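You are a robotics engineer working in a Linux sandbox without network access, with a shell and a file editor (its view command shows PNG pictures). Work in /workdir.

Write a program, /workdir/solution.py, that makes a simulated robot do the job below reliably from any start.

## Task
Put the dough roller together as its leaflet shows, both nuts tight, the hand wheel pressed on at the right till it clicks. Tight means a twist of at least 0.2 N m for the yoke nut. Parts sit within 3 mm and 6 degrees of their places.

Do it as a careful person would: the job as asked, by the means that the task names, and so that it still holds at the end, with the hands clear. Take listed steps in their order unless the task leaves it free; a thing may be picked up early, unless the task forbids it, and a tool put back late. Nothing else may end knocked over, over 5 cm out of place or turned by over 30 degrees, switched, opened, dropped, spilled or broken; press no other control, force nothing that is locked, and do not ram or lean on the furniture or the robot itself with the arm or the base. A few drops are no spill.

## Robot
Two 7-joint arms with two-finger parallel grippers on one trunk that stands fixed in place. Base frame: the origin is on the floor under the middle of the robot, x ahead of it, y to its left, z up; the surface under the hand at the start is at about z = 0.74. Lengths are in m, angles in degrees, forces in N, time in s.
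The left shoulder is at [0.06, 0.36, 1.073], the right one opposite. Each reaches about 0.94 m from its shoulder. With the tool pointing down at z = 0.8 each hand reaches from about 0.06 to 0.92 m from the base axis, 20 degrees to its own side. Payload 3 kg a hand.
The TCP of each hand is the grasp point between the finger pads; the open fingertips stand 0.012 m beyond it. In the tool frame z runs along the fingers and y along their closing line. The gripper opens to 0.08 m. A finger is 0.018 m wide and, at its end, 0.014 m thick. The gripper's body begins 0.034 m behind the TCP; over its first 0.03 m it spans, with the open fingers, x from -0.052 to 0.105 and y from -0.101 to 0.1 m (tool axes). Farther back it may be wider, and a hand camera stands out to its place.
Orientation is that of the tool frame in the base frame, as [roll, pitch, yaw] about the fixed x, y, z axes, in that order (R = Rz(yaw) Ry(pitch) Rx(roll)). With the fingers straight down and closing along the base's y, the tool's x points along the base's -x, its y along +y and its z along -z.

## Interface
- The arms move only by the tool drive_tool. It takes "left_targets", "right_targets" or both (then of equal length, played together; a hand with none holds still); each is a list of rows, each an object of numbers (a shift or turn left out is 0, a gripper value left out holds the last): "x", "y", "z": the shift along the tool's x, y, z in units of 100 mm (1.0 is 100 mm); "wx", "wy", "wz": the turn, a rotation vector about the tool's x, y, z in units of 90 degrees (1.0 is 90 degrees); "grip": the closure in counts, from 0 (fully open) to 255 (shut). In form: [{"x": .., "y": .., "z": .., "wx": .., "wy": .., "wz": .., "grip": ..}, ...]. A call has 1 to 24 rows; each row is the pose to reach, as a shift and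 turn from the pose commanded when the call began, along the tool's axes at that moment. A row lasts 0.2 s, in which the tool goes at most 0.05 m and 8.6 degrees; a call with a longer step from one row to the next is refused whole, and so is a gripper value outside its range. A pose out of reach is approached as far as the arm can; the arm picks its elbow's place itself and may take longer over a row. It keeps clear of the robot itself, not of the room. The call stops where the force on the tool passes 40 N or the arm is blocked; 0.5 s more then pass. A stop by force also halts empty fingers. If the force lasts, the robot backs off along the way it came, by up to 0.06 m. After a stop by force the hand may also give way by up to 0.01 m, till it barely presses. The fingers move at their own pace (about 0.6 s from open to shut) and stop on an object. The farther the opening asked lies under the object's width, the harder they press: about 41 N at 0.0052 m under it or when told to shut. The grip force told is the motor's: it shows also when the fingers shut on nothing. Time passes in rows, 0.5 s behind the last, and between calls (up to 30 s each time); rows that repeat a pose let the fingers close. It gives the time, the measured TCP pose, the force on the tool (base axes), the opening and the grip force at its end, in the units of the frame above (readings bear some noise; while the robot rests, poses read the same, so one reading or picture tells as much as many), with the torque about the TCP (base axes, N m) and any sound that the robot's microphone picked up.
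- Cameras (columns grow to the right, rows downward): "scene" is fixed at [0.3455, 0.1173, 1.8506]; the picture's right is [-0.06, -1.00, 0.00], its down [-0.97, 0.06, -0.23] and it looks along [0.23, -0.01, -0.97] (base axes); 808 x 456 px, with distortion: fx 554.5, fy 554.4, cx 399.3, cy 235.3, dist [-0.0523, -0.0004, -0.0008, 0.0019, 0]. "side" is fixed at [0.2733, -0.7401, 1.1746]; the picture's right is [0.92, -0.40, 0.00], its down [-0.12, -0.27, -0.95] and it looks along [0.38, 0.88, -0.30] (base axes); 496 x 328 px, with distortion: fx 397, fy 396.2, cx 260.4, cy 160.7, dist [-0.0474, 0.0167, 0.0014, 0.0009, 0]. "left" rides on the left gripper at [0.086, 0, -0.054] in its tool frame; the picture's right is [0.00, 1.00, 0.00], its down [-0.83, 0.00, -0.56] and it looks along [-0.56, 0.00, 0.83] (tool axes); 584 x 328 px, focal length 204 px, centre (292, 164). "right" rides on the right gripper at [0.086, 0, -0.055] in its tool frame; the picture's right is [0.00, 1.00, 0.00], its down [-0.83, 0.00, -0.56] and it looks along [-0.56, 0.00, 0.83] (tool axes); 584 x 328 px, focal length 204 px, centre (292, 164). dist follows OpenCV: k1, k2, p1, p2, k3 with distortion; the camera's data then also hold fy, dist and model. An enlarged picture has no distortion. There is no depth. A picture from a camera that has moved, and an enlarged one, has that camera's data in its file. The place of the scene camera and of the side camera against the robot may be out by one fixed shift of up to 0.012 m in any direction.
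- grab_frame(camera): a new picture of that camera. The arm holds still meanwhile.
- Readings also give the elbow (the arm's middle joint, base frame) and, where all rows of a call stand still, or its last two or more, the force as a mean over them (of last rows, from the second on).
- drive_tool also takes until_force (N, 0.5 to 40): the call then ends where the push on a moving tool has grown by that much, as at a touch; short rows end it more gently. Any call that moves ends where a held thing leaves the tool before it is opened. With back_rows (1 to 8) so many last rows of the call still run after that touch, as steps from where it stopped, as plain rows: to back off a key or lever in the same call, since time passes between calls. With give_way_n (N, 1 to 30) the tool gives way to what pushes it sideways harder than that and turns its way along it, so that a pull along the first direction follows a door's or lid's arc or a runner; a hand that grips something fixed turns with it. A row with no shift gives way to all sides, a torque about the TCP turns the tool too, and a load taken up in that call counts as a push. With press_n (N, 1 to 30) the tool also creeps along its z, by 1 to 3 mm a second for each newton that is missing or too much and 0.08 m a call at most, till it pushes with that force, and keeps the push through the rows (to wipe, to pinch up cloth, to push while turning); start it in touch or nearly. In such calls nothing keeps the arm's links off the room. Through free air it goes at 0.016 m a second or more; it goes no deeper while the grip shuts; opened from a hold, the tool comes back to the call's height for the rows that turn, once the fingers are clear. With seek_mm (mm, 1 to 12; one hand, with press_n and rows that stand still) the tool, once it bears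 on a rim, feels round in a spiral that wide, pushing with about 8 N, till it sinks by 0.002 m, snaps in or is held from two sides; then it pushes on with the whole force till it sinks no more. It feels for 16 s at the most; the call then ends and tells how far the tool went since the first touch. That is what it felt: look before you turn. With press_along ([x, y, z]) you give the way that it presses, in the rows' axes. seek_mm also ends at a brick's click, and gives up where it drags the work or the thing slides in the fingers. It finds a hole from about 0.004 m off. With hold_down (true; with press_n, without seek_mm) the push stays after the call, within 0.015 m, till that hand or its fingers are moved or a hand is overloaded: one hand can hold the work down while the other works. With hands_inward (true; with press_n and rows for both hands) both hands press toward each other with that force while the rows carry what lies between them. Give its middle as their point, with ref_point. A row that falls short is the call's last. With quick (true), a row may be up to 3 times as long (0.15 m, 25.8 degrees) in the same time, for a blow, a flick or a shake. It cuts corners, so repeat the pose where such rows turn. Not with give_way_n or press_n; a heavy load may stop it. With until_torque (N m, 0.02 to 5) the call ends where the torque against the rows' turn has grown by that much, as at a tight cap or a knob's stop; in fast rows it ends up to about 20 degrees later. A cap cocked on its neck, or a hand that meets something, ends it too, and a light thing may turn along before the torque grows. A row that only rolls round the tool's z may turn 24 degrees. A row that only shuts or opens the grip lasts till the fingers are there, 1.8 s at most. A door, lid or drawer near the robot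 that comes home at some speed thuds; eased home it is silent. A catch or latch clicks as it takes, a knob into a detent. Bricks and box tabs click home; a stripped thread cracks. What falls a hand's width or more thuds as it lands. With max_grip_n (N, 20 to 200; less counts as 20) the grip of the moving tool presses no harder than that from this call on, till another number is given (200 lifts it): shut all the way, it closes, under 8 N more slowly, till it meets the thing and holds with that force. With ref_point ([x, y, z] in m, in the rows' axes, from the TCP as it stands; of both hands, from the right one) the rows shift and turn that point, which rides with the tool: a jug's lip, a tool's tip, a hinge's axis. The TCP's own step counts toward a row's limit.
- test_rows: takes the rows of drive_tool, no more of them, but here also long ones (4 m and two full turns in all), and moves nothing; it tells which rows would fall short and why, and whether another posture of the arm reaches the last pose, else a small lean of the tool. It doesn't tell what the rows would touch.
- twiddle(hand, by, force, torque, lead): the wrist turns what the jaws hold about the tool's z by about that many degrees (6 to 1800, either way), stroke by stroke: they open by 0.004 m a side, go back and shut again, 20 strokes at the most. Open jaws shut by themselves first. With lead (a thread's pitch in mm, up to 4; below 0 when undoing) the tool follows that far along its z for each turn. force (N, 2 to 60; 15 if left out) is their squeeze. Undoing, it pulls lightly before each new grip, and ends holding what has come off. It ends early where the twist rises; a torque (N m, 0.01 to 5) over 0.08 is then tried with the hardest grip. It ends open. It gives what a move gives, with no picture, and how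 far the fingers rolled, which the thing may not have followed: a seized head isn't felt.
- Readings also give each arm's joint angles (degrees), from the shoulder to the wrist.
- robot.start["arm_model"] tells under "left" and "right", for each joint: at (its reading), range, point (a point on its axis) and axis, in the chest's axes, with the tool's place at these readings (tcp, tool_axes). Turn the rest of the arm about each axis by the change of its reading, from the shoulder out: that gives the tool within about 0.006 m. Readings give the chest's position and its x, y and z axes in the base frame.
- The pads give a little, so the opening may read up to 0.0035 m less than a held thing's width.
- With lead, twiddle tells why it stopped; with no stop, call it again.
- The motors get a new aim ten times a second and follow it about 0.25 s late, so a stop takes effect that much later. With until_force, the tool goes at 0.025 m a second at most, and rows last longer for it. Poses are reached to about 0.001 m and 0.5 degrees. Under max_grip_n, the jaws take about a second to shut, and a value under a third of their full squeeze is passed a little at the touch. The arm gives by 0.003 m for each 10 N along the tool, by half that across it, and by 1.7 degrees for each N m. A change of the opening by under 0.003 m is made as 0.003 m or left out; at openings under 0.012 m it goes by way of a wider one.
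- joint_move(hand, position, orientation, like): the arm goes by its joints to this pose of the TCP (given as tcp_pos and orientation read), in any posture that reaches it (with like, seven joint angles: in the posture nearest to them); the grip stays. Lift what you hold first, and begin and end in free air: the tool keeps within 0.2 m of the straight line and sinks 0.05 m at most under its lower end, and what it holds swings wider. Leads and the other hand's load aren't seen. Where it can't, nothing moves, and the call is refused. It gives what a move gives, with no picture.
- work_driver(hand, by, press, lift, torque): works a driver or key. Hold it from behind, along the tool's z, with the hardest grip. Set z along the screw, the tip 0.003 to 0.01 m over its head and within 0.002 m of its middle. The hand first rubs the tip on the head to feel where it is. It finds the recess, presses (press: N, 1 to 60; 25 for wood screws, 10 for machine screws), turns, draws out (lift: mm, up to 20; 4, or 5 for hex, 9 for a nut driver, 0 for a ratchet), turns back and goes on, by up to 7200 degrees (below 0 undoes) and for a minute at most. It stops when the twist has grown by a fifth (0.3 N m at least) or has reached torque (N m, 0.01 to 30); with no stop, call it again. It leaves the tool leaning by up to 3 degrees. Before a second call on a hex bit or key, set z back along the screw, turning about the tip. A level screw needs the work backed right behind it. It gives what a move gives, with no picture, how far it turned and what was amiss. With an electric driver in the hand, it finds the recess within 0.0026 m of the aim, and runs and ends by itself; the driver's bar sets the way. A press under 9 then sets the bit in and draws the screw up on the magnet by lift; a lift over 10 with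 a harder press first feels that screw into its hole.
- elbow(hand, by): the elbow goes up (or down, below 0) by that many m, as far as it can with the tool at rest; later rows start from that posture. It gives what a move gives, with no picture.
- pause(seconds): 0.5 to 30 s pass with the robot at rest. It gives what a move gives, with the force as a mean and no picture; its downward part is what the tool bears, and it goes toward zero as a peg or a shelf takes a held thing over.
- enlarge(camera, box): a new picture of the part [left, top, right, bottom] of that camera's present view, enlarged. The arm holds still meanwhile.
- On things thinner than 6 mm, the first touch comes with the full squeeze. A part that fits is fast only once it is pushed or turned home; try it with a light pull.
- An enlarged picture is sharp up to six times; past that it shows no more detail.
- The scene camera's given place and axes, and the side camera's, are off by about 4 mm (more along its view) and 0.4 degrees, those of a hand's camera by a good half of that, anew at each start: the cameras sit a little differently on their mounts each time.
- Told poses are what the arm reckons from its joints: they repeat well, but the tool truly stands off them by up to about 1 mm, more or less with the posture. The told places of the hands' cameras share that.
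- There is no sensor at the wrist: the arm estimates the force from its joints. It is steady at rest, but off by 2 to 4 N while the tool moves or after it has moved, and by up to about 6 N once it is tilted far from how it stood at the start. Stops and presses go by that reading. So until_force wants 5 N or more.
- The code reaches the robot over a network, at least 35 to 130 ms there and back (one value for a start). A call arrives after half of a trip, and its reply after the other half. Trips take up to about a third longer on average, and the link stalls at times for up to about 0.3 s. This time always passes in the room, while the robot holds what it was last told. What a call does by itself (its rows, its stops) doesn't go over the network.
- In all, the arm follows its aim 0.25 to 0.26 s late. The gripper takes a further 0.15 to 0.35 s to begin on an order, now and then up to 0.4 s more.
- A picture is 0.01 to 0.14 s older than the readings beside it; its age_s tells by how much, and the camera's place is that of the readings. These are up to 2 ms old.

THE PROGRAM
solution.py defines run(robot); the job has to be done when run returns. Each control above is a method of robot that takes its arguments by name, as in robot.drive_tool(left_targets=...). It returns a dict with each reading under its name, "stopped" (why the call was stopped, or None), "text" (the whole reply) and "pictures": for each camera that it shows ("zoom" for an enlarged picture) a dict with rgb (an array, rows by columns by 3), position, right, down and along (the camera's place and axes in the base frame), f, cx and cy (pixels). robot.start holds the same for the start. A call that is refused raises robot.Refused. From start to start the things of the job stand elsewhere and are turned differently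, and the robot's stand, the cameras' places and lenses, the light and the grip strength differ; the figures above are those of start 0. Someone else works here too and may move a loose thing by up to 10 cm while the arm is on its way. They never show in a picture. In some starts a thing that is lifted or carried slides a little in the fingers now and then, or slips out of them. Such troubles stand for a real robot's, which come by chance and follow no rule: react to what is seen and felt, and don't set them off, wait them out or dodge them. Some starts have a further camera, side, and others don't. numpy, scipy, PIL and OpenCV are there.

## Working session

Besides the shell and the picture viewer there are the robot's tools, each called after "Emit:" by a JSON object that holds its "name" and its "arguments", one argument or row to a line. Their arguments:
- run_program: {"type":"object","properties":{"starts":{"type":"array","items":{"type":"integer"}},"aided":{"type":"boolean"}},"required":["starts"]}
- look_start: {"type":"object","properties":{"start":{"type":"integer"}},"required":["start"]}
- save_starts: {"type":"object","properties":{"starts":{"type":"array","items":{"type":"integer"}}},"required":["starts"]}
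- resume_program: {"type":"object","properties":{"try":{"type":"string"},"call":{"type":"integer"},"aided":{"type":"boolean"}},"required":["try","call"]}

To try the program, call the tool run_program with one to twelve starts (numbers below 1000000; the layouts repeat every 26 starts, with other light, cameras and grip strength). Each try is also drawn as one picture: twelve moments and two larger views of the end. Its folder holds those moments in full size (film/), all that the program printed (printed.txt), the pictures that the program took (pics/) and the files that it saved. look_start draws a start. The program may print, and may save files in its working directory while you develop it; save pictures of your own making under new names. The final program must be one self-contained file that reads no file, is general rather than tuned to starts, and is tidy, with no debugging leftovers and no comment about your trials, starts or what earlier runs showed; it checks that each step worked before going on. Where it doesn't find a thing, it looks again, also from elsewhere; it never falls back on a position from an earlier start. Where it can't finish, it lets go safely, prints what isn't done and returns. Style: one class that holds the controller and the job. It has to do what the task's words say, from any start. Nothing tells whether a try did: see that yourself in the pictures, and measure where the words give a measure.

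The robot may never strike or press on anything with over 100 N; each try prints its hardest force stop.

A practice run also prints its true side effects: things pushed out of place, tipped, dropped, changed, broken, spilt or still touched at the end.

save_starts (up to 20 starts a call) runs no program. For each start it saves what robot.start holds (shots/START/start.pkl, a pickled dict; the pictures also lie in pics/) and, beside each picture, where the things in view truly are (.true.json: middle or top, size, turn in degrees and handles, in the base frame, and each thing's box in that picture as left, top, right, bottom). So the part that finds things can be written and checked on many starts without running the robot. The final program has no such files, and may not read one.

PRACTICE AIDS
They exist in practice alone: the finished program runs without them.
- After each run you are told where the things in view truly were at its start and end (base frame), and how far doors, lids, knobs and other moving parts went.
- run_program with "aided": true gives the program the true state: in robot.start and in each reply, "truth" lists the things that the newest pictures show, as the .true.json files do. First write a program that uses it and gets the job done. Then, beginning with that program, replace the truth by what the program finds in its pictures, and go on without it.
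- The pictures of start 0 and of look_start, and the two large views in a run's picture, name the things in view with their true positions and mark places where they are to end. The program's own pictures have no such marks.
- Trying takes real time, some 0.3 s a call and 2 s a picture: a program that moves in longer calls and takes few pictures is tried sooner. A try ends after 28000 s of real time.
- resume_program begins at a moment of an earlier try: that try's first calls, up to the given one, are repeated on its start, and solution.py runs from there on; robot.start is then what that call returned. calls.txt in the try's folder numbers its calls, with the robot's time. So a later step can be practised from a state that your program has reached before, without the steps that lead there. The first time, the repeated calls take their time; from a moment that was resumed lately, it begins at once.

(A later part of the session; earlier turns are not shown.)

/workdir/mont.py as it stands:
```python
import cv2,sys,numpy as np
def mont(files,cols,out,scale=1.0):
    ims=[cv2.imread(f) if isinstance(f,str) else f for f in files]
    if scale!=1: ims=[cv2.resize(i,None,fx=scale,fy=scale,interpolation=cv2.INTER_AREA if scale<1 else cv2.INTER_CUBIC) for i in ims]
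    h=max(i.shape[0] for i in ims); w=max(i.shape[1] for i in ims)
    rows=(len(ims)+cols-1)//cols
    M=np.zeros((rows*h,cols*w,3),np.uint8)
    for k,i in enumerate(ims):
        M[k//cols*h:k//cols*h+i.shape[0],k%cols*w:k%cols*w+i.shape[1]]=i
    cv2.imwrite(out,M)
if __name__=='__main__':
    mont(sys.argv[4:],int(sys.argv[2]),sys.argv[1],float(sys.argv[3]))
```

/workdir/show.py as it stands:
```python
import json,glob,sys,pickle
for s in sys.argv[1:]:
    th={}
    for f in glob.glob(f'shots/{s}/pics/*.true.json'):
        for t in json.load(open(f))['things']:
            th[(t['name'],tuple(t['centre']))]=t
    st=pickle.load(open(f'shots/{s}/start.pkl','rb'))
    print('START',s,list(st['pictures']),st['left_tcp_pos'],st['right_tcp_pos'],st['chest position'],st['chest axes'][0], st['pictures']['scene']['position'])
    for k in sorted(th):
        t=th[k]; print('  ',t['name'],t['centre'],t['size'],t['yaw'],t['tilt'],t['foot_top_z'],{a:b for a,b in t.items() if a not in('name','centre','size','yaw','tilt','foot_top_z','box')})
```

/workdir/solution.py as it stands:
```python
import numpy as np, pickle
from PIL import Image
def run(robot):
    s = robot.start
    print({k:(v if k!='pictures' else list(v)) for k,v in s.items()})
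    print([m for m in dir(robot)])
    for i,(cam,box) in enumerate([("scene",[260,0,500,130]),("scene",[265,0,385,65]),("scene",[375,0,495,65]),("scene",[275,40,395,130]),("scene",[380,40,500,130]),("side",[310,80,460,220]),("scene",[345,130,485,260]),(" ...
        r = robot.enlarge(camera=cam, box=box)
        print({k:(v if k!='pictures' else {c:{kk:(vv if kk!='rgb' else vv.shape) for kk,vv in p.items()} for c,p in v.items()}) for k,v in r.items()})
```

View /workdir/v/a.png

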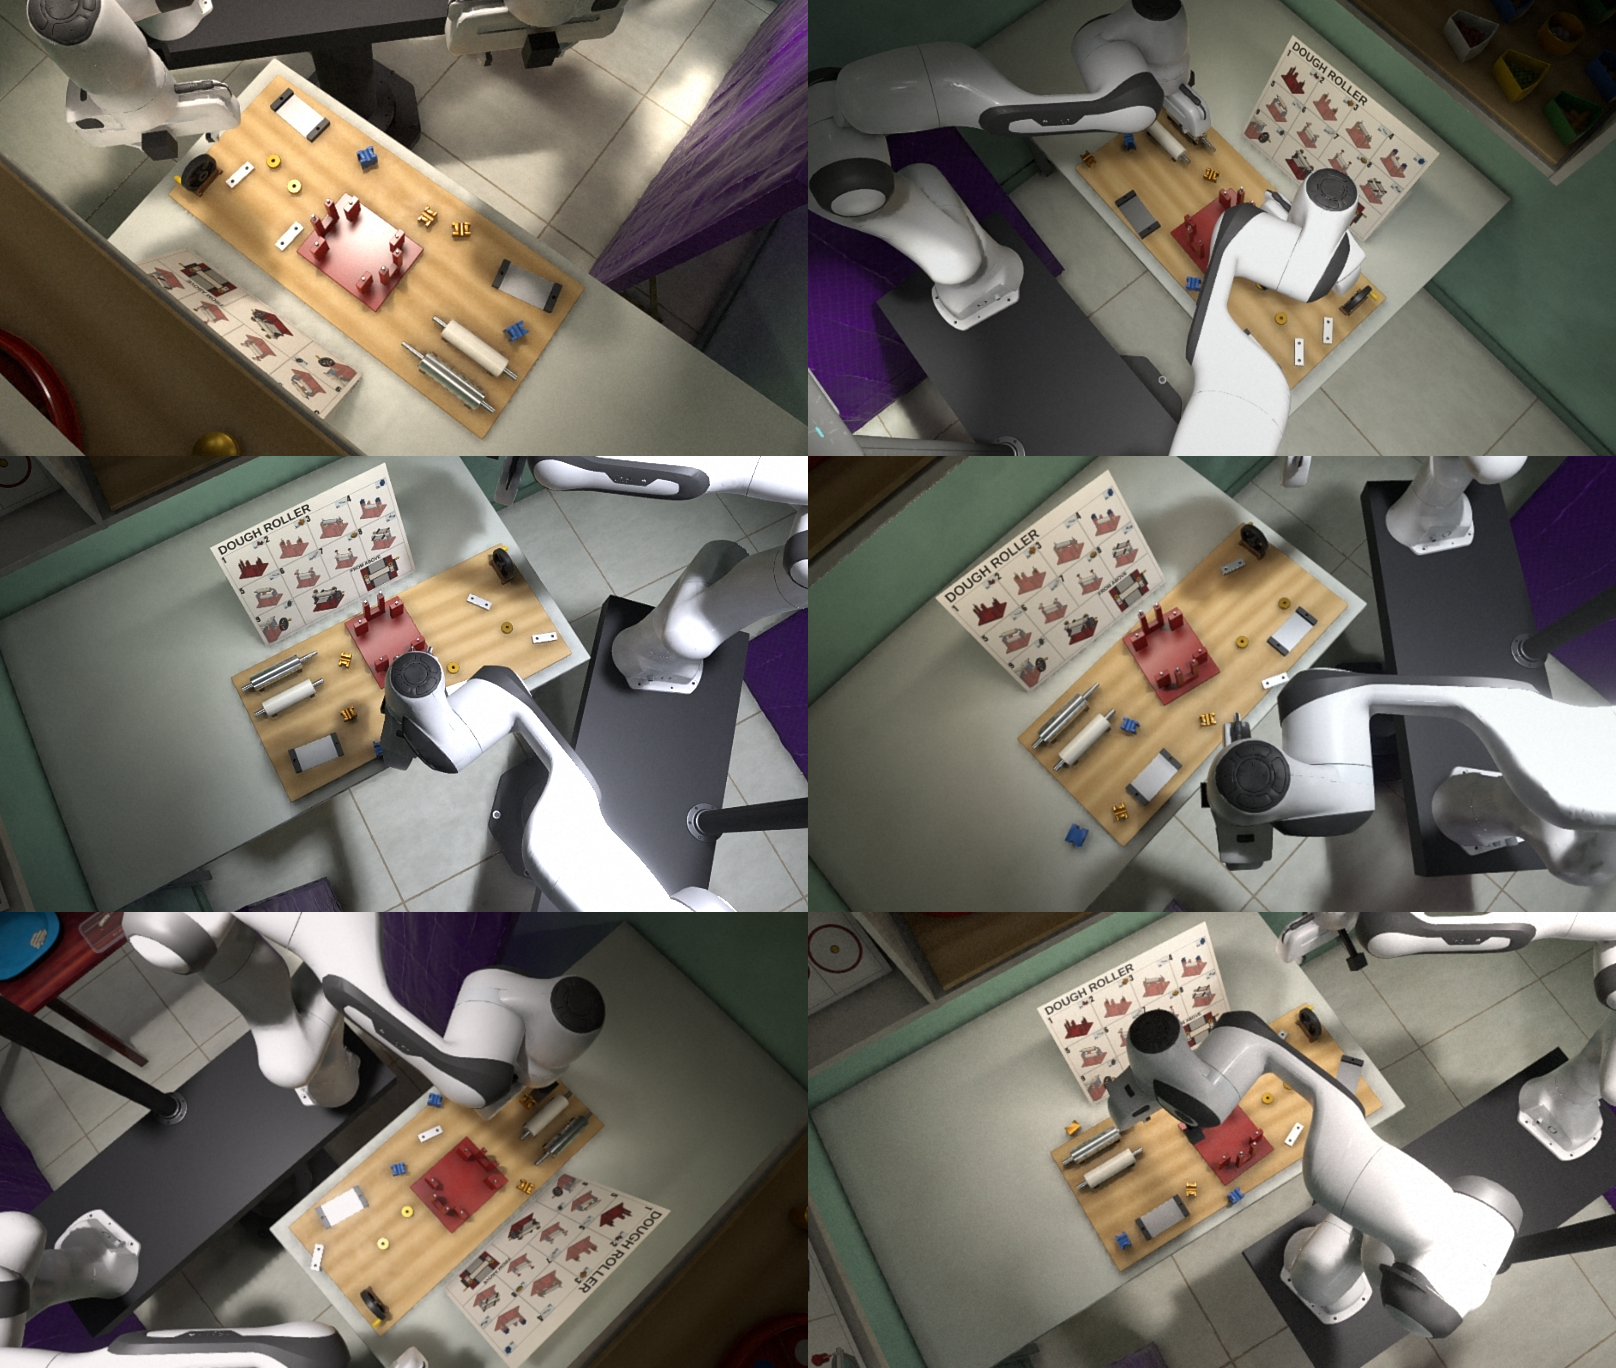

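View /workdir/v/b.png

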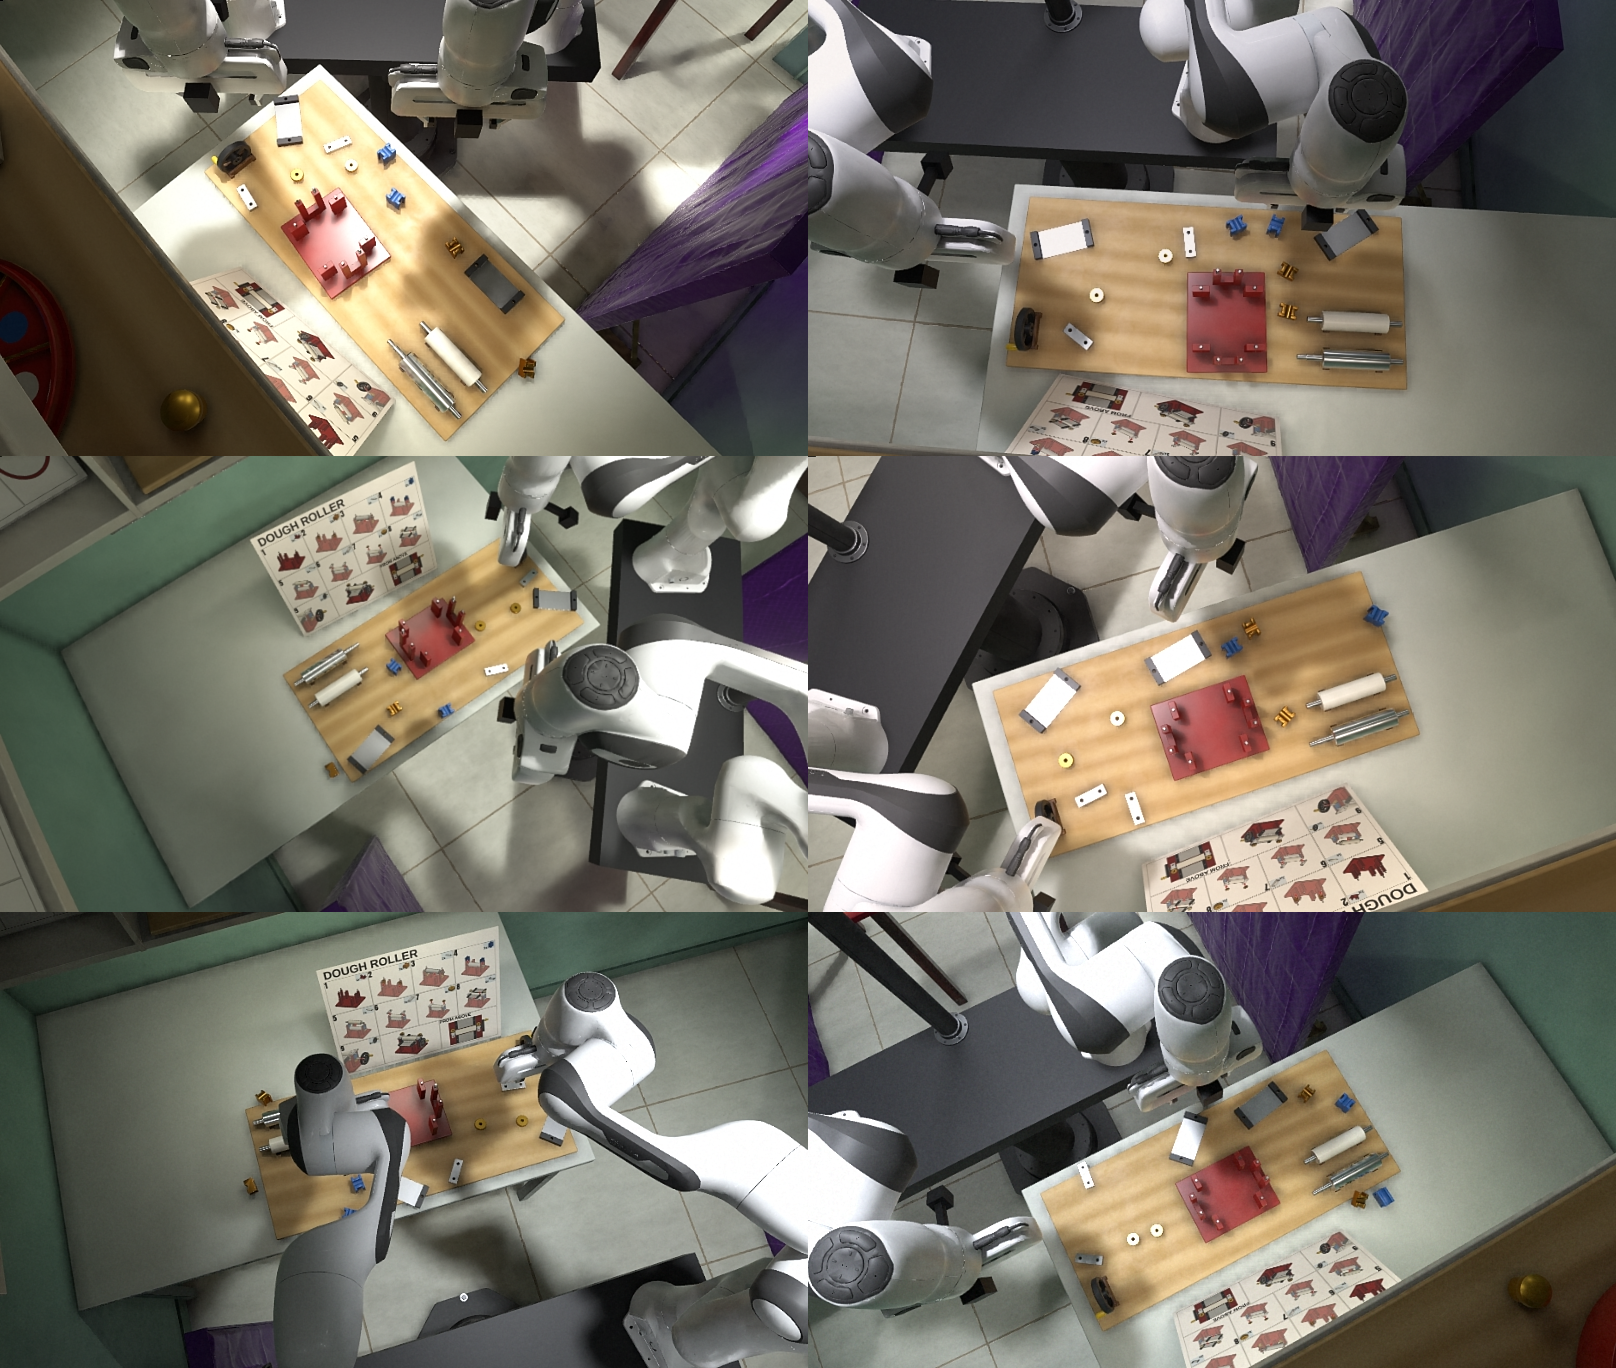

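View /workdir/v/c.png

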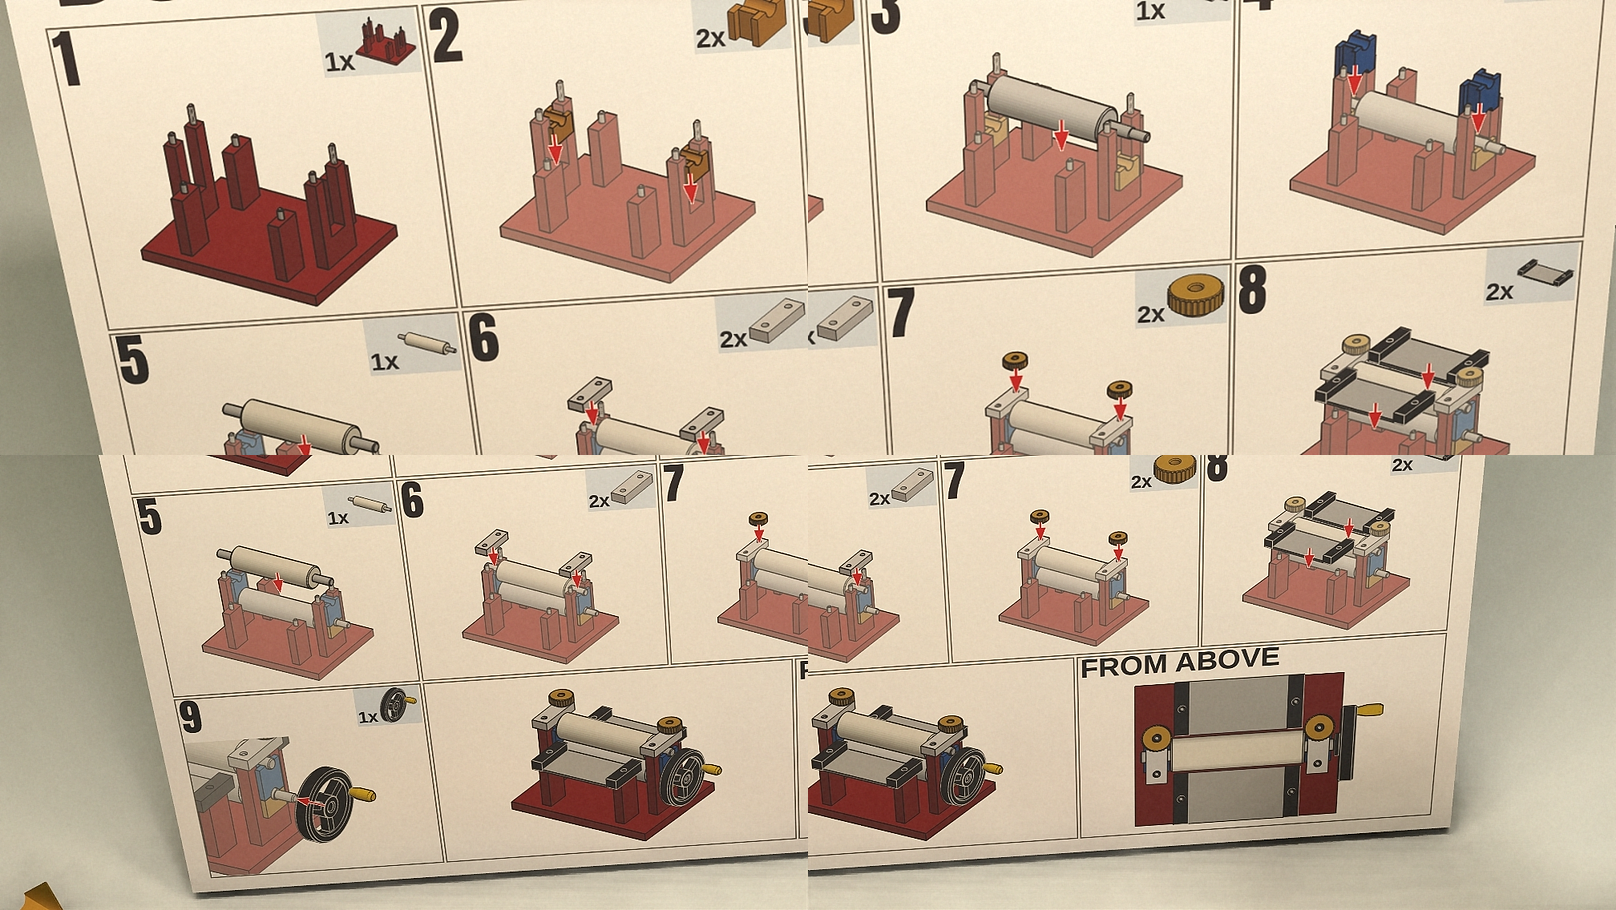

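```bash
cd /workdir; cat > cams.py <<'EOF'
import pickle,numpy as np
from scipy.spatial.transform import Rotation as Ro
np.set_printoptions(precision=4,suppress=True,linewidth=200)
for s in range(13):
    st=pickle.load(open(f'shots/{s}/start.pkl','rb'))
    for h in('left','right'):
        R=Ro.from_euler('xyz',st[h+'_orientation'],degrees=True).as_matrix(); p=np.array(st[h+'_tcp_pos']); c=st['pictures'][h]
        print(s,h,st[h+'_orientation'],R.T@(c['position']-p),R.T@c['right'],R.T@c['along'],c['f'],c['cx'],c['cy'],c['rgb'].shape,c.get('dist'),st[h+'_joint angles'][6])
    for h in('scene','side'):
        c=st['pictures'][h]; print('    ',h,c['position'],c['along'],c['f'],c['rgb'].shape)
EOF
python3 cams.py; pip list 2>/dev/null | head -60; which gcc g++ cc
```

```text
0 left [180.0, 0.0, 180.0] [ 0.0859 -0.0007 -0.0543] [0.0001 1.     0.    ] [-0.5618  0.0001  0.8272] 204.3 292.0 164.0 (328, 584, 3) None -1.7
0 right [179.9, 0.0, -179.9] [ 0.0853 -0.0002 -0.0541] [-0.0008  1.      0.0009] [-0.5615 -0.0012  0.8275] 204.3 292.0 164.0 (328, 584, 3) None 19.1
     scene [0.3455 0.1173 1.8506] [ 0.2281 -0.014  -0.9735] 554.5 (456, 808, 3)
     side [ 0.2733 -0.7401  1.1746] [ 0.3799  0.8754 -0.2991] 397.0 (328, 496, 3)
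1 left [-180.0, 0.0, 180.0] [ 0.0864  0.0002 -0.0544] [0.0007 1.     0.0008] [-0.5615 -0.0002  0.8275] 204.3 292.0 164.0 (328, 584, 3) None 12.0
1 right [-180.0, -0.1, 180.0] [ 0.0852 -0.0003 -0.0545] [0.0002 1.     0.001 ] [-0.5616 -0.0008  0.8274] 204.3 292.0 164.0 (328, 584, 3) None 14.9
     scene [0.9325 0.0421 1.7829] [-0.2711  0.0385 -0.9618] 555.3 (456, 808, 3)
     side [0.5392 0.8807 1.2917] [ 0.1136 -0.8945 -0.4324] 381.5 (328, 496, 3)
2 left [-180.0, -0.1, -179.9] [ 0.0859  0.0007 -0.0548] [-0.0006  1.     -0.0006] [-0.5626  0.      0.8267] 204.3 292.0 164.0 (328, 584, 3) None 16.8
2 right [180.0, 0.0, 180.0] [ 0.0862 -0.0002 -0.0541] [ 0.      1.     -0.0006] [-0.5634  0.0004  0.8262] 204.3 292.0 164.0 (328, 584, 3) None 23.7
     scene [ 0.1704 -0.2888  2.1209] [ 0.2307  0.2571 -0.9384] 599.7 (456, 808, 3)
     side [ 0.3389 -0.7686  1.2259] [ 0.1675  0.8933 -0.417 ] 391.0 (328, 496, 3)
3 left [179.9, -0.1, -180.0] [ 0.0852  0.001  -0.0542] [ 0.0005  1.     -0.0006] [-0.5612  0.0008  0.8276] 204.3 292.0 164.0 (328, 584, 3) None 35.3
3 right [-179.9, -0.1, 180.0] [ 0.0859 -0.0002 -0.0542] [ 0.0014  1.     -0.0002] [-0.5617  0.001   0.8273] 204.3 292.0 164.0 (328, 584, 3) None -13.5
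     scene [0.4909 0.2584 2.1437] [ 0.0728 -0.2429 -0.9673] 599.7 (456, 808, 3)
     side [ 0.1072 -0.787   1.3085] [ 0.5031  0.6927 -0.5168] 370.3 (328, 496, 3)
4 left [180.0, -0.1, -179.9] [ 0.0855  0.0011 -0.0544] [ 0.0009  1.     -0.0008] [-0.5621  0.0011  0.827 ] 204.3 292.0 164.0 (328, 584, 3) None 2.5
4 right [-180.0, 0.0, 180.0] [ 0.0859 -0.0003 -0.0546] [ 0.0018  1.     -0.0008] [-0.562   0.0017  0.8272] 204.3 292.0 164.0 (328, 584, 3) None 18.2
     scene [0.6234 0.3918 1.8539] [-0.0113 -0.2767 -0.9609] 499.5 (456, 808, 3)
     side [-0.3062  0.1136  1.1309] [ 0.97   -0.1074 -0.2179] 431.4 (328, 496, 3)
5 left [180.0, 0.0, -180.0] [ 0.0852  0.0002 -0.0538] [ 0.0005  1.     -0.0012] [-0.5616  0.0012  0.8274] 204.3 292.0 164.0 (328, 584, 3) None -29.4
5 right [180.0, 0.0, 180.0] [ 0.0859  0.0004 -0.0546] [ 0.0006  1.     -0.0008] [-0.5618  0.001   0.8273] 204.3 292.0 164.0 (328, 584, 3) None 36.6
     scene [0.4628 0.2387 1.8474] [-0.135   0.1212 -0.9834] 444.3 (456, 808, 3)
     side [-0.2776 -0.2069  1.152 ] [ 0.8069  0.5346 -0.2511] 431.4 (328, 496, 3)
6 left [-180.0, 0.0, -180.0] [ 0.0849  0.0004 -0.0546] [-0.0001  1.     -0.0016] [-0.5626  0.0013  0.8267] 204.3 292.0 164.0 (328, 584, 3) None -20.1
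6 right [-180.0, 0.0, 180.0] [ 0.0859  0.0002 -0.0546] [ 0.0006  1.     -0.0012] [-0.5635  0.0013  0.8262] 204.3 292.0 164.0 (328, 584, 3) None 43.6
     scene [0.0936 0.6418 2.1602] [ 0.2186 -0.139  -0.9659] 599.7 (456, 808, 3)
     side [-0.094  -0.3369  1.3099] [ 0.5664  0.6912 -0.4489] 385.5 (328, 496, 3)
7 left [-180.0, 0.1, 180.0] [ 0.0859 -0.0008 -0.0546] [0.0004 1.     0.0005] [-0.5612 -0.0001  0.8278] 204.3 292.0 164.0 (328, 584, 3) None 26.7
7 right [179.8, -0.3, 179.7] [ 0.0855  0.0002 -0.0547] [0.0007 1.     0.0009] [-0.5622 -0.0004  0.827 ] 204.3 292.0 164.0 (328, 584, 3) None 15.1
     scene [0.8956 0.0428 1.8089] [-0.278  -0.0094 -0.9605] 519.2 (456, 808, 3)
     side [0.6382 0.8639 1.309 ] [ 0.012  -0.899  -0.4378] 382.6 (328, 496, 3)
8 left [180.0, 0.0, 180.0] [ 0.0849 -0.0002 -0.0542] [-0.0007  1.      0.0005] [-0.5632 -0.0008  0.8264] 204.3 292.0 164.0 (328, 584, 3) None -22.5
8 right [-179.9, 0.0, -179.9] [ 0.086   0.0006 -0.0546] [-0.0017  1.     -0.0004] [-0.5624 -0.0006  0.8269] 204.3 292.0 164.0 (328, 584, 3) None 43.4
     scene [0.6216 0.3656 1.8174] [-0.2591 -0.0131 -0.9658] 548.3 (456, 808, 3)
     side [-0.2623 -0.16    1.2988] [ 0.7814  0.4692 -0.4113] 411.4 (328, 496, 3)
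9 left [180.0, 0.0, -180.0] [ 0.0855  0.0007 -0.0546] [0.0006 1.     0.0016] [-0.5628 -0.0009  0.8266] 204.3 292.0 164.0 (328, 584, 3) None 10.9
9 right [180.0, 0.0, -179.9] [ 0.0858 -0.0003 -0.0545] [0.0007 1.     0.0015] [-0.5626 -0.0009  0.8267] 204.3 292.0 164.0 (328, 584, 3) None 26.5
     scene [0.6749 0.4088 1.8314] [ 0.0414 -0.2245 -0.9736] 423.8 (456, 808, 3)
     side [-0.6203  0.051   1.3879] [ 0.9288 -0.0466 -0.3676] 431.4 (328, 496, 3)
10 left [-180.0, 0.0, 180.0] [ 0.085  -0.0003 -0.0544] [ 0.0004  1.     -0.0009] [-0.5617  0.001   0.8273] 204.3 292.0 164.0 (328, 584, 3) None 19.5
10 right [179.9, 0.0, 179.9] [ 0.0856  0.0001 -0.0544] [ 0.0002  1.     -0.0002] [-0.5622  0.0002  0.827 ] 204.3 292.0 164.0 (328, 584, 3) None 5.1
     scene [ 0.6835 -0.0369  1.851 ] [-0.0383  0.0754 -0.9964] 571.6 (456, 808, 3)
     side [-0.257  -0.0576  1.1701] [ 0.9544 -0.0246 -0.2976] 394.0 (328, 496, 3)
11 left [180.0, 0.0, -180.0] [ 0.0852 -0.0005 -0.054 ] [ 0.0003  1.     -0.0005] [-0.5619  0.0006  0.8272] 204.3 292.0 164.0 (328, 584, 3) None 13.4
11 right [180.0, 0.0, -180.0] [ 0.0855  0.0001 -0.0547] [-0.      1.     -0.0004] [-0.5617  0.0004  0.8274] 204.3 292.0 164.0 (328, 584, 3) None 21.4
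     scene [0.2442 0.2069 2.1764] [ 0.2516 -0.0732 -0.965 ] 599.7 (456, 808, 3)
     side [ 0.1337 -0.6941  1.2049] [ 0.5004  0.7789 -0.3779] 405.0 (328, 496, 3)
12 left [180.0, -0.1, 180.0] [ 0.0857 -0.0007 -0.0544] [-0.0007  1.     -0.0015] [-0.5624  0.0009  0.8268] 204.3 292.0 164.0 (328, 584, 3) None -10.8
12 right [-180.0, 0.0, 180.0] [ 0.0853  0.0001 -0.0544] [-0.0003  1.     -0.0011] [-0.5617  0.0009  0.8273] 204.3 292.0 164.0 (328, 584, 3) None 42.8
     scene [0.6187 0.3213 1.8466] [-0.195   0.1015 -0.9755] 481.2 (456, 808, 3)
     side [-0.0736 -0.2927  1.2543] [ 0.638   0.6687 -0.3817] 395.5 (328, 496, 3)which: no gcc in (/usr/local/sbin:/usr/local/bin:/usr/sbin:/usr/bin:/sbin:/bin)
which: no g++ in (/usr/local/sbin:/usr/local/bin:/usr/sbin:/usr/bin:/sbin:/bin)
which: no cc in (/usr/local/sbin:/usr/local/bin:/usr/sbin:/usr/bin:/sbin:/bin)
```

```bash
cd /workdir
cat > exlib.py <<'EOF'
import numpy as np, pickle, cv2, time
from scipy.spatial.transform import Rotation as Ro
np.set_printoptions(precision=4,suppress=True,linewidth=200)
def rot(axis,deg): 
    a=np.array(axis,float); return Ro.from_rotvec(a/np.linalg.norm(a)*np.radians(deg)).as_matrix()
def down(yaw): return rot([0,0,1],yaw)@np.diag([-1.,1,-1])
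CAMP=np.array([0.0857,0,-0.0544]); CAMA=np.array([-0.562,0,0.827])
class Ex:
    def __init__(s,robot):
        s.r=robot; s.last=robot.start; s.pics=[]
    def call(s,name,**k):
        r=getattr(s.r,name)(**k)
        if 'left_tcp_pos' in r: s.last=r
        return r
    def pose(s,h):
        return np.array(s.last[h+'_tcp_pos']),Ro.from_euler('xyz',s.last[h+'_orientation'],degrees=True).as_matrix()
    def rows(s,h,p,R,step=0.045,astep=8,grip=None):
        p0,R0=s.pose(h); d=R0.T@(np.array(p)-p0); w=Ro.from_matrix(R0.T@R).as_rotvec(degrees=True)
        n=int(max(1,np.ceil(np.linalg.norm(d)/step),np.ceil(np.linalg.norm(w)/astep)))
        rows=[]
        for i in range(1,min(n,24)+1):
            a=d*i/n*10; b=w*i/n/90
            r=dict(x=a[0],y=a[1],z=a[2],wx=b[0],wy=b[1],wz=b[2]); r={k:float(v) for k,v in r.items()}
            if grip is not None: r['grip']=grip
            rows.append(r)
        return rows,n<=24
    def move(s,h,p,R=None,step=0.045,astep=8,grip=None,verbose=False,**k):
        if R is None: R=s.pose(h)[1]
        while True:
            rows,done=s.rows(h,p,R,step,astep,grip)
            r=s.call('drive_tool',**{h+'_targets':rows},**k)
            if done or r['stopped']: break
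        p1,R1=s.pose(h)
        e=np.linalg.norm(p1-p)
        if verbose or r['stopped'] or e>0.003: print('move',h,np.array(p),'->',p1,'aerr %.2f'%np.degrees(Ro.from_matrix(R1.T@R).magnitude()),'F',r[h+'_wrist_force'],'T',r[h+'_torque'],'w',r[h+'_width'],r['stopped'],list(r.get('pictures',{})),s.extra(r))
        return r
    def extra(s,r):
        return [l for l in r['text'].split('\n') if not l.startswith(('left_','right_','chest','time'))]
    def grip(s,h,g,n=1,**k):
        r=s.call('drive_tool',**{h+'_targets':[dict(grip=g)]*n},**k)
        print('grip',h,g,r[h+'_width'],r[h+'_grasp_force'],r[h+'_wrist_force'],r['time'],s.extra(r)); return r
    def keep(s,tag,pic,h=None):
        d=dict(pic); d['tag']=tag
        if h: d['tool']=s.pose(h); d['hand']=h; d['width']=s.last[h+'_width']
        s.pics.append(d); return d
    def zoom(s,h,X,rad,tag):
        p,R=s.pose(h); c=p+R@CAMP; a=R@CAMA; ri=R[:,1]; dn=np.cross(a,ri)
        v=np.array(X)-c; z=v@a; u=292+204.3*v@ri/z; w=164+204.3*v@dn/z
        hh=max(204.3*rad/z,27.4); hh=min(hh,163); hw=hh*584/328
        u=np.clip(u,hw,584-hw); w=np.clip(w,hh,328-hh)
        r=s.call('enlarge',camera=h,box=[int(u-hw),int(w-hh),int(u+hw),int(w+hh)])
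        return s.keep(tag,r['pictures']['zoom'],h)
    def view(s,h,X,dist,az,elev,**k):
        """camera looks at X heading az (deg), elev below horizontal; tool is vertical for elev=55.8"""
        R=rot([0,0,1],az)@rot([0,1,0],elev-55.8)@down(0)
        c=np.array(X)-R@CAMA*dist
        return s.move(h,c-R@CAMP,R,**k)
    def save(s,name='pics.pkl'): pickle.dump(s.pics,open(name,'wb'))
EOF
cat > ex1.py <<'EOF'
def run(robot):
    e=Ex(robot)
    F=np.array([0.687,0.064,0.81])
    r=e.move('right',[0.35,-0.5,1.15],down(0),verbose=True); print(r['text']); print(r.keys())
    for az,el in [(-30,56),(-30,85),(-75,56),(20,56),(-120,60)]:
        e.view('left',F,0.30,az,el,verbose=True)
        e.zoom('left',F,0.12,'frame')
        R=rot([0,0,1],141)
        for sx in(-1,1): e.zoom('left',F+R@[0.075*sx,0,0.03],0.055,'pillar')
    e.move('left',[0.6,0.3,1.05],down(0))
    for name,X in [('bearing',[0.669,0.213,0.763]),('spacer',[0.527,0.15,0.77])]:
      for az,el,d in [(-30,56,0.24),(-30,88,0.2),(-110,56,0.24)]:
        e.view('left',X,d,az,el); e.zoom('left',X,0.025,name)
    X=[0.844,0.387,0.752]
    for az,el,d in [(-60,56,0.24),(0,70,0.22),(40,50,0.24)]:
        e.view('left',X,d,az,el); e.zoom('left',X,0.025,'bearing_side')
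    X=[0.73,0.34,0.772]
    for az,el,d in [(0,56,0.24),(0,88,0.22),(60,56,0.24)]:
        e.view('left',X,d,az,el); e.zoom('left',X,0.07,'rollers');e.zoom('left',[0.765,0.26,0.772],0.025,'stub')
    r=e.call('test_rows',left_targets=[dict(x=-3.0),dict(x=-6.0)]); print(r)
    e.move('left',[0.35,0.55,1.15],down(0))
    e.move('right',[0.5,-0.25,1.05],down(0))
    for name,X,rad in [('yoke',[0.514,-0.054,0.758],0.035),('chute',[0.537,-0.184,0.759],0.06),('nut',[0.636,-0.209,0.759],0.02)]:
      for az,el,d in [(10,56,0.22),(10,88,0.2),(90,56,0.22)]:
        e.view('right',X,d,az,el); e.zoom('right',X,rad,name)
    X=[0.746,-0.276,0.792]
    for az,el,d in [(70,50,0.26),(0,56,0.24),(0,88,0.22),(-70,50,0.24),(-90,35,0.24)]:
        e.view('right',X,d,az,el); e.zoom('right',X,0.055,'wheel')
    e.save()
EOF
cat exlib.py ex1.py > solution.py
```

```text
(no output)
```

Emit:
{"name": "run_program", "arguments": {
  "starts": [0]
}}

```text
start 0: the program ran to its end; ended at 87 s after 80 calls; force stops 0; side effects: none; picture: runs/003_start0/film.png
truly, at the start (base frame, m): roller frame middle [0.687, 0.064, 0.818], turned 141.0 degrees; drive roller middle [0.765, 0.336, 0.772], turned 0.0 degrees; pressure roller middle [0.695, 0.345, 0.772], turned 0.0 degrees; bronze bearing middle [0.844, 0.387, 0.752], turned -153.0 degrees; blue spacer middle [0.503, 0.071, 0.77], turned 132.0 degrees; roller yoke middle [0.768, -0.199, 0.758], turned -80.0 degrees; dough chute middle [0.533, 0.428, 0.759], turned 118.0 degrees; bronze bearing middle [0.669, 0.213, 0.763], turned -171.0 degrees; blue spacer middle [0.527, 0.15, 0.77], turned -107.0 degrees; roller yoke middle [0.514, -0.054, 0.758], turned 123.0 degrees; dough chute middle [0.537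, -0.184, 0.759], turned -40.0 degrees; yoke nut middle [0.658, -0.085, 0.759], turned -29.0 degrees; yoke nut middle [0.636, -0.209, 0.759], turned -163.0 degrees; hand wheel middle [0.746, -0.276, 0.792], turned 180.0 degrees
truly, at the end (base frame, m): roller frame middle [0.687, 0.064, 0.818], turned 141.0 degrees; drive roller middle [0.765, 0.336, 0.772], turned 0.0 degrees; pressure roller middle [0.695, 0.345, 0.772], turned 0.0 degrees; bronze bearing middle [0.844, 0.387, 0.752], turned -153.0 degrees; blue spacer middle [0.503, 0.071, 0.77], turned 132.0 degrees; roller yoke middle [0.768, -0.199, 0.758], turned -80.0 degrees; dough chute middle [0.533, 0.428, 0.759], turned 118.0 degrees; bronze bearing middle [0.669, 0.213, 0.763], turned -171.0 degrees; blue spacer middle [0.527, 0.15, 0.77], turned -107.0 degrees; roller yoke middle [0.514, -0.054, 0.758], turned 123.0 degrees; dough chute middle [0.537, -0.184, 0.759], turned -40.0 degrees; yoke nut middle [0.658, -0.085, 0.759], turned -29.0 degrees; yoke nut middle [0.636, -0.209, 0.759], turned -163.0 degrees; hand wheel middle [0.746, -0.276, 0.792], turned 180.0 degrees; dough roller board middle [0.645, 0.07, 0.755], turned -90.0 degrees; dough roller leaflet middle [0.959, 0.109, 0.873], turned -89.0 degrees
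low a turn about the tool's z of", 'chest position', 'chest axes', 'pictures'])
move left [0.6158 0.1051 1.004 ] -> [0.6162 0.105  1.0045] aerr 0.10 F [0.2, 0.4, 1.0] T [0.07, 0.05, 0.1] w 0.08 None [] ["left joints allow a turn about the tool's z of: [210.0, -120.0]"]
move left [0.7062 0.0529 1.0195] -> [0.6891 0.0626 1.0161] aerr 5.40 F [0.2, 1.4, -0.4] T [0.01, 0.06, 0.06] w 0.08 None [] ['left hand out of reach, approached as far as the arm can: row 4 (row 4: the arm is stretched; short by 0.02 m and 5.0 degrees)', "left joints allow a turn about the tool's z of: [210.0, -120.0]"]
move left [0.6657 0.1434 1.004 ] -> [0.6656 0.1442 1.0036] aerr 0.30 F [-0.4, 0.9, 0.6] T [0.06, -0.1, 0.06] w 0.08 None [] ["left joints allow a turn about the tool's z of: [180.0, -180.0]"]
move left [0.6097 0.0359 1.004 ] -> [0.6102 0.0354 1.0045] aerr 0.41 F [0.3, 0.3, 0.2] T [0.14, 0.0, 0.08] w 0.08 None [] ["left joints allow a turn about the tool's z of: [290.0, -70.0]"]
move left [0.7212 0.1233 1.0093] -> [0.7215 0.1225 1.0099] aerr 0.59 F [0.3, 0.2, 0.4] T [-0.06, 0.05, 0.13] w 0.08 None [] ["left joints allow a turn about the tool's z of: [130.0, -220.0]"]
move left [0.8385 0.387  0.885 ] -> [0.8303 0.4022 0.8885] aerr 21.92 F [-0.9, 0.1, 0.5] T [0.04, -0.01, 0.11] w 0.08 None [] ['left hand out of reach, approached as far as the arm can: row 6 (row 6: the arm is stretched; short by 0.006 m and 7.0 degrees)', "left joints allow a turn about the tool's z of: [190.0, -140.0]"]
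move left [0.7659 0.34   0.9001] -> [0.7548 0.3396 0.9023] aerr 3.81 F [0.5, 1.2, -0.9] T [-0.07, 0.24, 0.14] w 0.08 None [] ['left hand out of reach, approached as far as the arm can: row 4 (row 4: the arm is stretched; short by 0.011 m and 4.0 degrees)', "left joints allow a turn about the tool's z of: [220.0, -120.0]"]
{'stopped': None, 'text': 'left hand would fall short: row 1, 2 (row 1: the arm is stretched; short by 0.021 m and 0.0 degrees; no clear posture reaches the last pose from here)', 'left hand would fall short': 'row 1, 2 (row 1: the arm is stretched; short by 0.021 m and 0.0 degrees; no clear posture reaches the last pose from here)', 'pictures': {}}
move right [ 0.7819 -0.276   0.9201] -> [ 0.7606 -0.2754  0.9231] aerr 7.50 F [0.0, -0.7, 0.1] T [0.13, -0.13, -0.08] w 0.08 None [] ['right hand out of reach, approached as far as the arm can: row 4 (row 4: the arm is stretched; short by 0.004 m and 1.0 degrees)', "right joints allow a turn about the tool's z of: [110.0, -220.0]"]
```

```bash
cd /workdir; ls runs runs/*0*/ | tail -20; cat runs/003*/printed.txt | cut -c1-900
```

```text
runs:
002_start0
003_start0

runs/002_start0/:
calls.txt
film
film.png
pics
printed.txt
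solution.py

runs/003_start0/:
calls.txt
film
film.png
pics
pics.pkl
printed.txt
solution.py
move right [ 0.35 -0.5   1.15] -> [ 0.3498 -0.5003  1.1496] aerr 0.35 F [1.2, 0.1, 0.8] T [0.1, 0.03, -0.12] w 0.08 None [] ["right joints allow a turn about the tool's z of: [210.0, -250.0]"]
time: 2.6
left_tcp_pos: [0.5065, 0.3782, 1.1469]
left_orientation: [180.0, 0.0, 180.0]
left_wrist_force: [0.3, 0.8, 0.4]
left_torque: [-0.04, 0.0, 0.03]
left_width: 0.08
left_grasp_force: 0.0
left_joint angles: [-0.2, -20.2, -1.9, 128.7, -0.7, 71.5, -1.7]
left_elbow: [0.0282, 0.3631, 1.3979]
right_tcp_pos: [0.3498, -0.5003, 1.1496]
right_orientation: [179.8, 0.2, -179.8]
right_wrist_force: [1.2, 0.1, 0.8]
right_torque: [0.1, 0.03, -0.12]
right_width: 0.08
right_grasp_force: 0.1
right_joint angles: [-3.3, -46.2, -17.4, 145.8, -12.4, 79.2, -13.3]
right_elbow: [-0.115, -0.3751, 1.3491]
right joints allow a turn about the tool's z of: [210.0, -250.0]
chest position: [0.0003, 0.0003, 1.0729]
chest axes: [[1.0, -0.0001, -0.0002], [0.0001, 1.0, -0.0001], [0.0002, 0.0001, 1.0]]
dict_keys(['stopped', 'text', 'time', 'left_tcp_pos', 'left_orientation', 'left_wrist_force', 'left_torque', 'left_width', 'left_grasp_force', 'left_joint angles', 'left_elbow', 'right_tcp_pos', 'right_orientation', 'right_wrist_force', 'right_torque', 'right_width', 'right_grasp_force', 'right_joint angles', 'right_elbow', "right joints allow a turn about the tool's z of", 'chest position', 'chest axes', 'pictures'])
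move left [0.6158 0.1051 1.004 ] -> [0.6162 0.105  1.0045] aerr 0.10 F [0.2, 0.4, 1.0] T [0.07, 0.05, 0.1] w 0.08 None [] ["left joints allow a turn about the tool's z of: [210.0, -120.0]"]
move left [0.7062 0.0529 1.0195] -> [0.6891 0.0626 1.0161] aerr 5.40 F [0.2, 1.4, -0.4] T [0.01, 0.06, 0.06] w 0.08 None [] ['left hand out of reach, approached as far as the arm can: row 4 (row 4: the arm is stretched; short by 0.02 m and 5.0 degrees)', "left joints allow a turn about the tool's z of: [210.0, -120.0]"]
move left [0.6657 0.1434 1.004 ] -> [0.6656 0.1442 1.0036] aerr 0.30 F [-0.4, 0.9, 0.6] T [0.06, -0.1, 0.06] w 0.08 None [] ["left joints allow a turn about the tool's z of: [180.0, -180.0]"]
move left [0.6097 0.0359 1.004 ] -> [0.6102 0.0354 1.0045] aerr 0.41 F [0.3, 0.3, 0.2] T [0.14, 0.0, 0.08] w 0.08 None [] ["left joints allow a turn about the tool's z of: [290.0, -70.0]"]
move left [0.7212 0.1233 1.0093] -> [0.7215 0.1225 1.0099] aerr 0.59 F [0.3, 0.2, 0.4] T [-0.06, 0.05, 0.13] w 0.08 None [] ["left joints allow a turn about the tool's z of: [130.0, -220.0]"]
move left [0.8385 0.387  0.885 ] -> [0.8303 0.4022 0.8885] aerr 21.92 F [-0.9, 0.1, 0.5] T [0.04, -0.01, 0.11] w 0.08 None [] ['left hand out of reach, approached as far as the arm can: row 6 (row 6: the arm is stretched; short by 0.006 m and 7.0 degrees)', "left joints allow a turn about the tool's z of: [190.0, -140.0]"]
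move left [0.7659 0.34   0.9001] -> [0.7548 0.3396 0.9023] aerr 3.81 F [0.5, 1.2, -0.9] T [-0.07, 0.24, 0.14] w 0.08 None [] ['left hand out of reach, approached as far as the arm can: row 4 (row 4: the arm is stretched; short by 0.011 m and 4.0 degrees)', "left joints allow a turn about the tool's z of: [220.0, -120.0]"]
{'stopped': None, 'text': 'left hand would fall short: row 1, 2 (row 1: the arm is stretched; short by 0.021 m and 0.0 degrees; no clear posture reaches the last pose from here)', 'left hand would fall short': 'row 1, 2 (row 1: the arm is stretched; short by 0.021 m and 0.0 degrees; no clear posture reaches the last pose from here)', 'pictures': {}}
move right [ 0.7819 -0.276   0.9201] -> [ 0.7606 -0.2754  0.9231] aerr 7.50 F [0.0, -0.7, 0.1] T [0.13, -0.13, -0.08] w 0.08 None [] ['right hand out of reach, approached as far as the arm can: row 4 (row 4: the arm is stretched; short by 0.004 m and 1.0 degrees)', "right joints allow a turn about the tool's z of: [110.0, -220.0]"]
```

```bash
cd /workdir; cat > pm.py <<'EOF'
import pickle,sys,cv2
from mont import mont
def pm(pk,idx,cols,out,scale=1):
    P=pickle.load(open(pk,'rb')); ims=[]
    for i in idx:
        im=P[i]['rgb'][:,:,::-1].copy(); cv2.putText(im,f"{i} {P[i]['tag']}",(3,14),0,0.5,(0,255,255),1); ims.append(im)
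    mont(ims,cols,out,scale)
if __name__=='__main__':
    pm(sys.argv[1],eval(sys.argv[2]),int(sys.argv[3]),sys.argv[4],float(sys.argv[5]) if len(sys.argv)>5 else 1)
EOF
python3 pm.py runs/003_start0/pics.pkl "range(15)" 3 v/a.png; python3 pm.py runs/003_start0/pics.pkl "range(15,30)" 3 v/b.png;python3 pm.py runs/003_start0/pics.pkl "range(30,44)" 3 v/c.png
```

```text
(no output)
```

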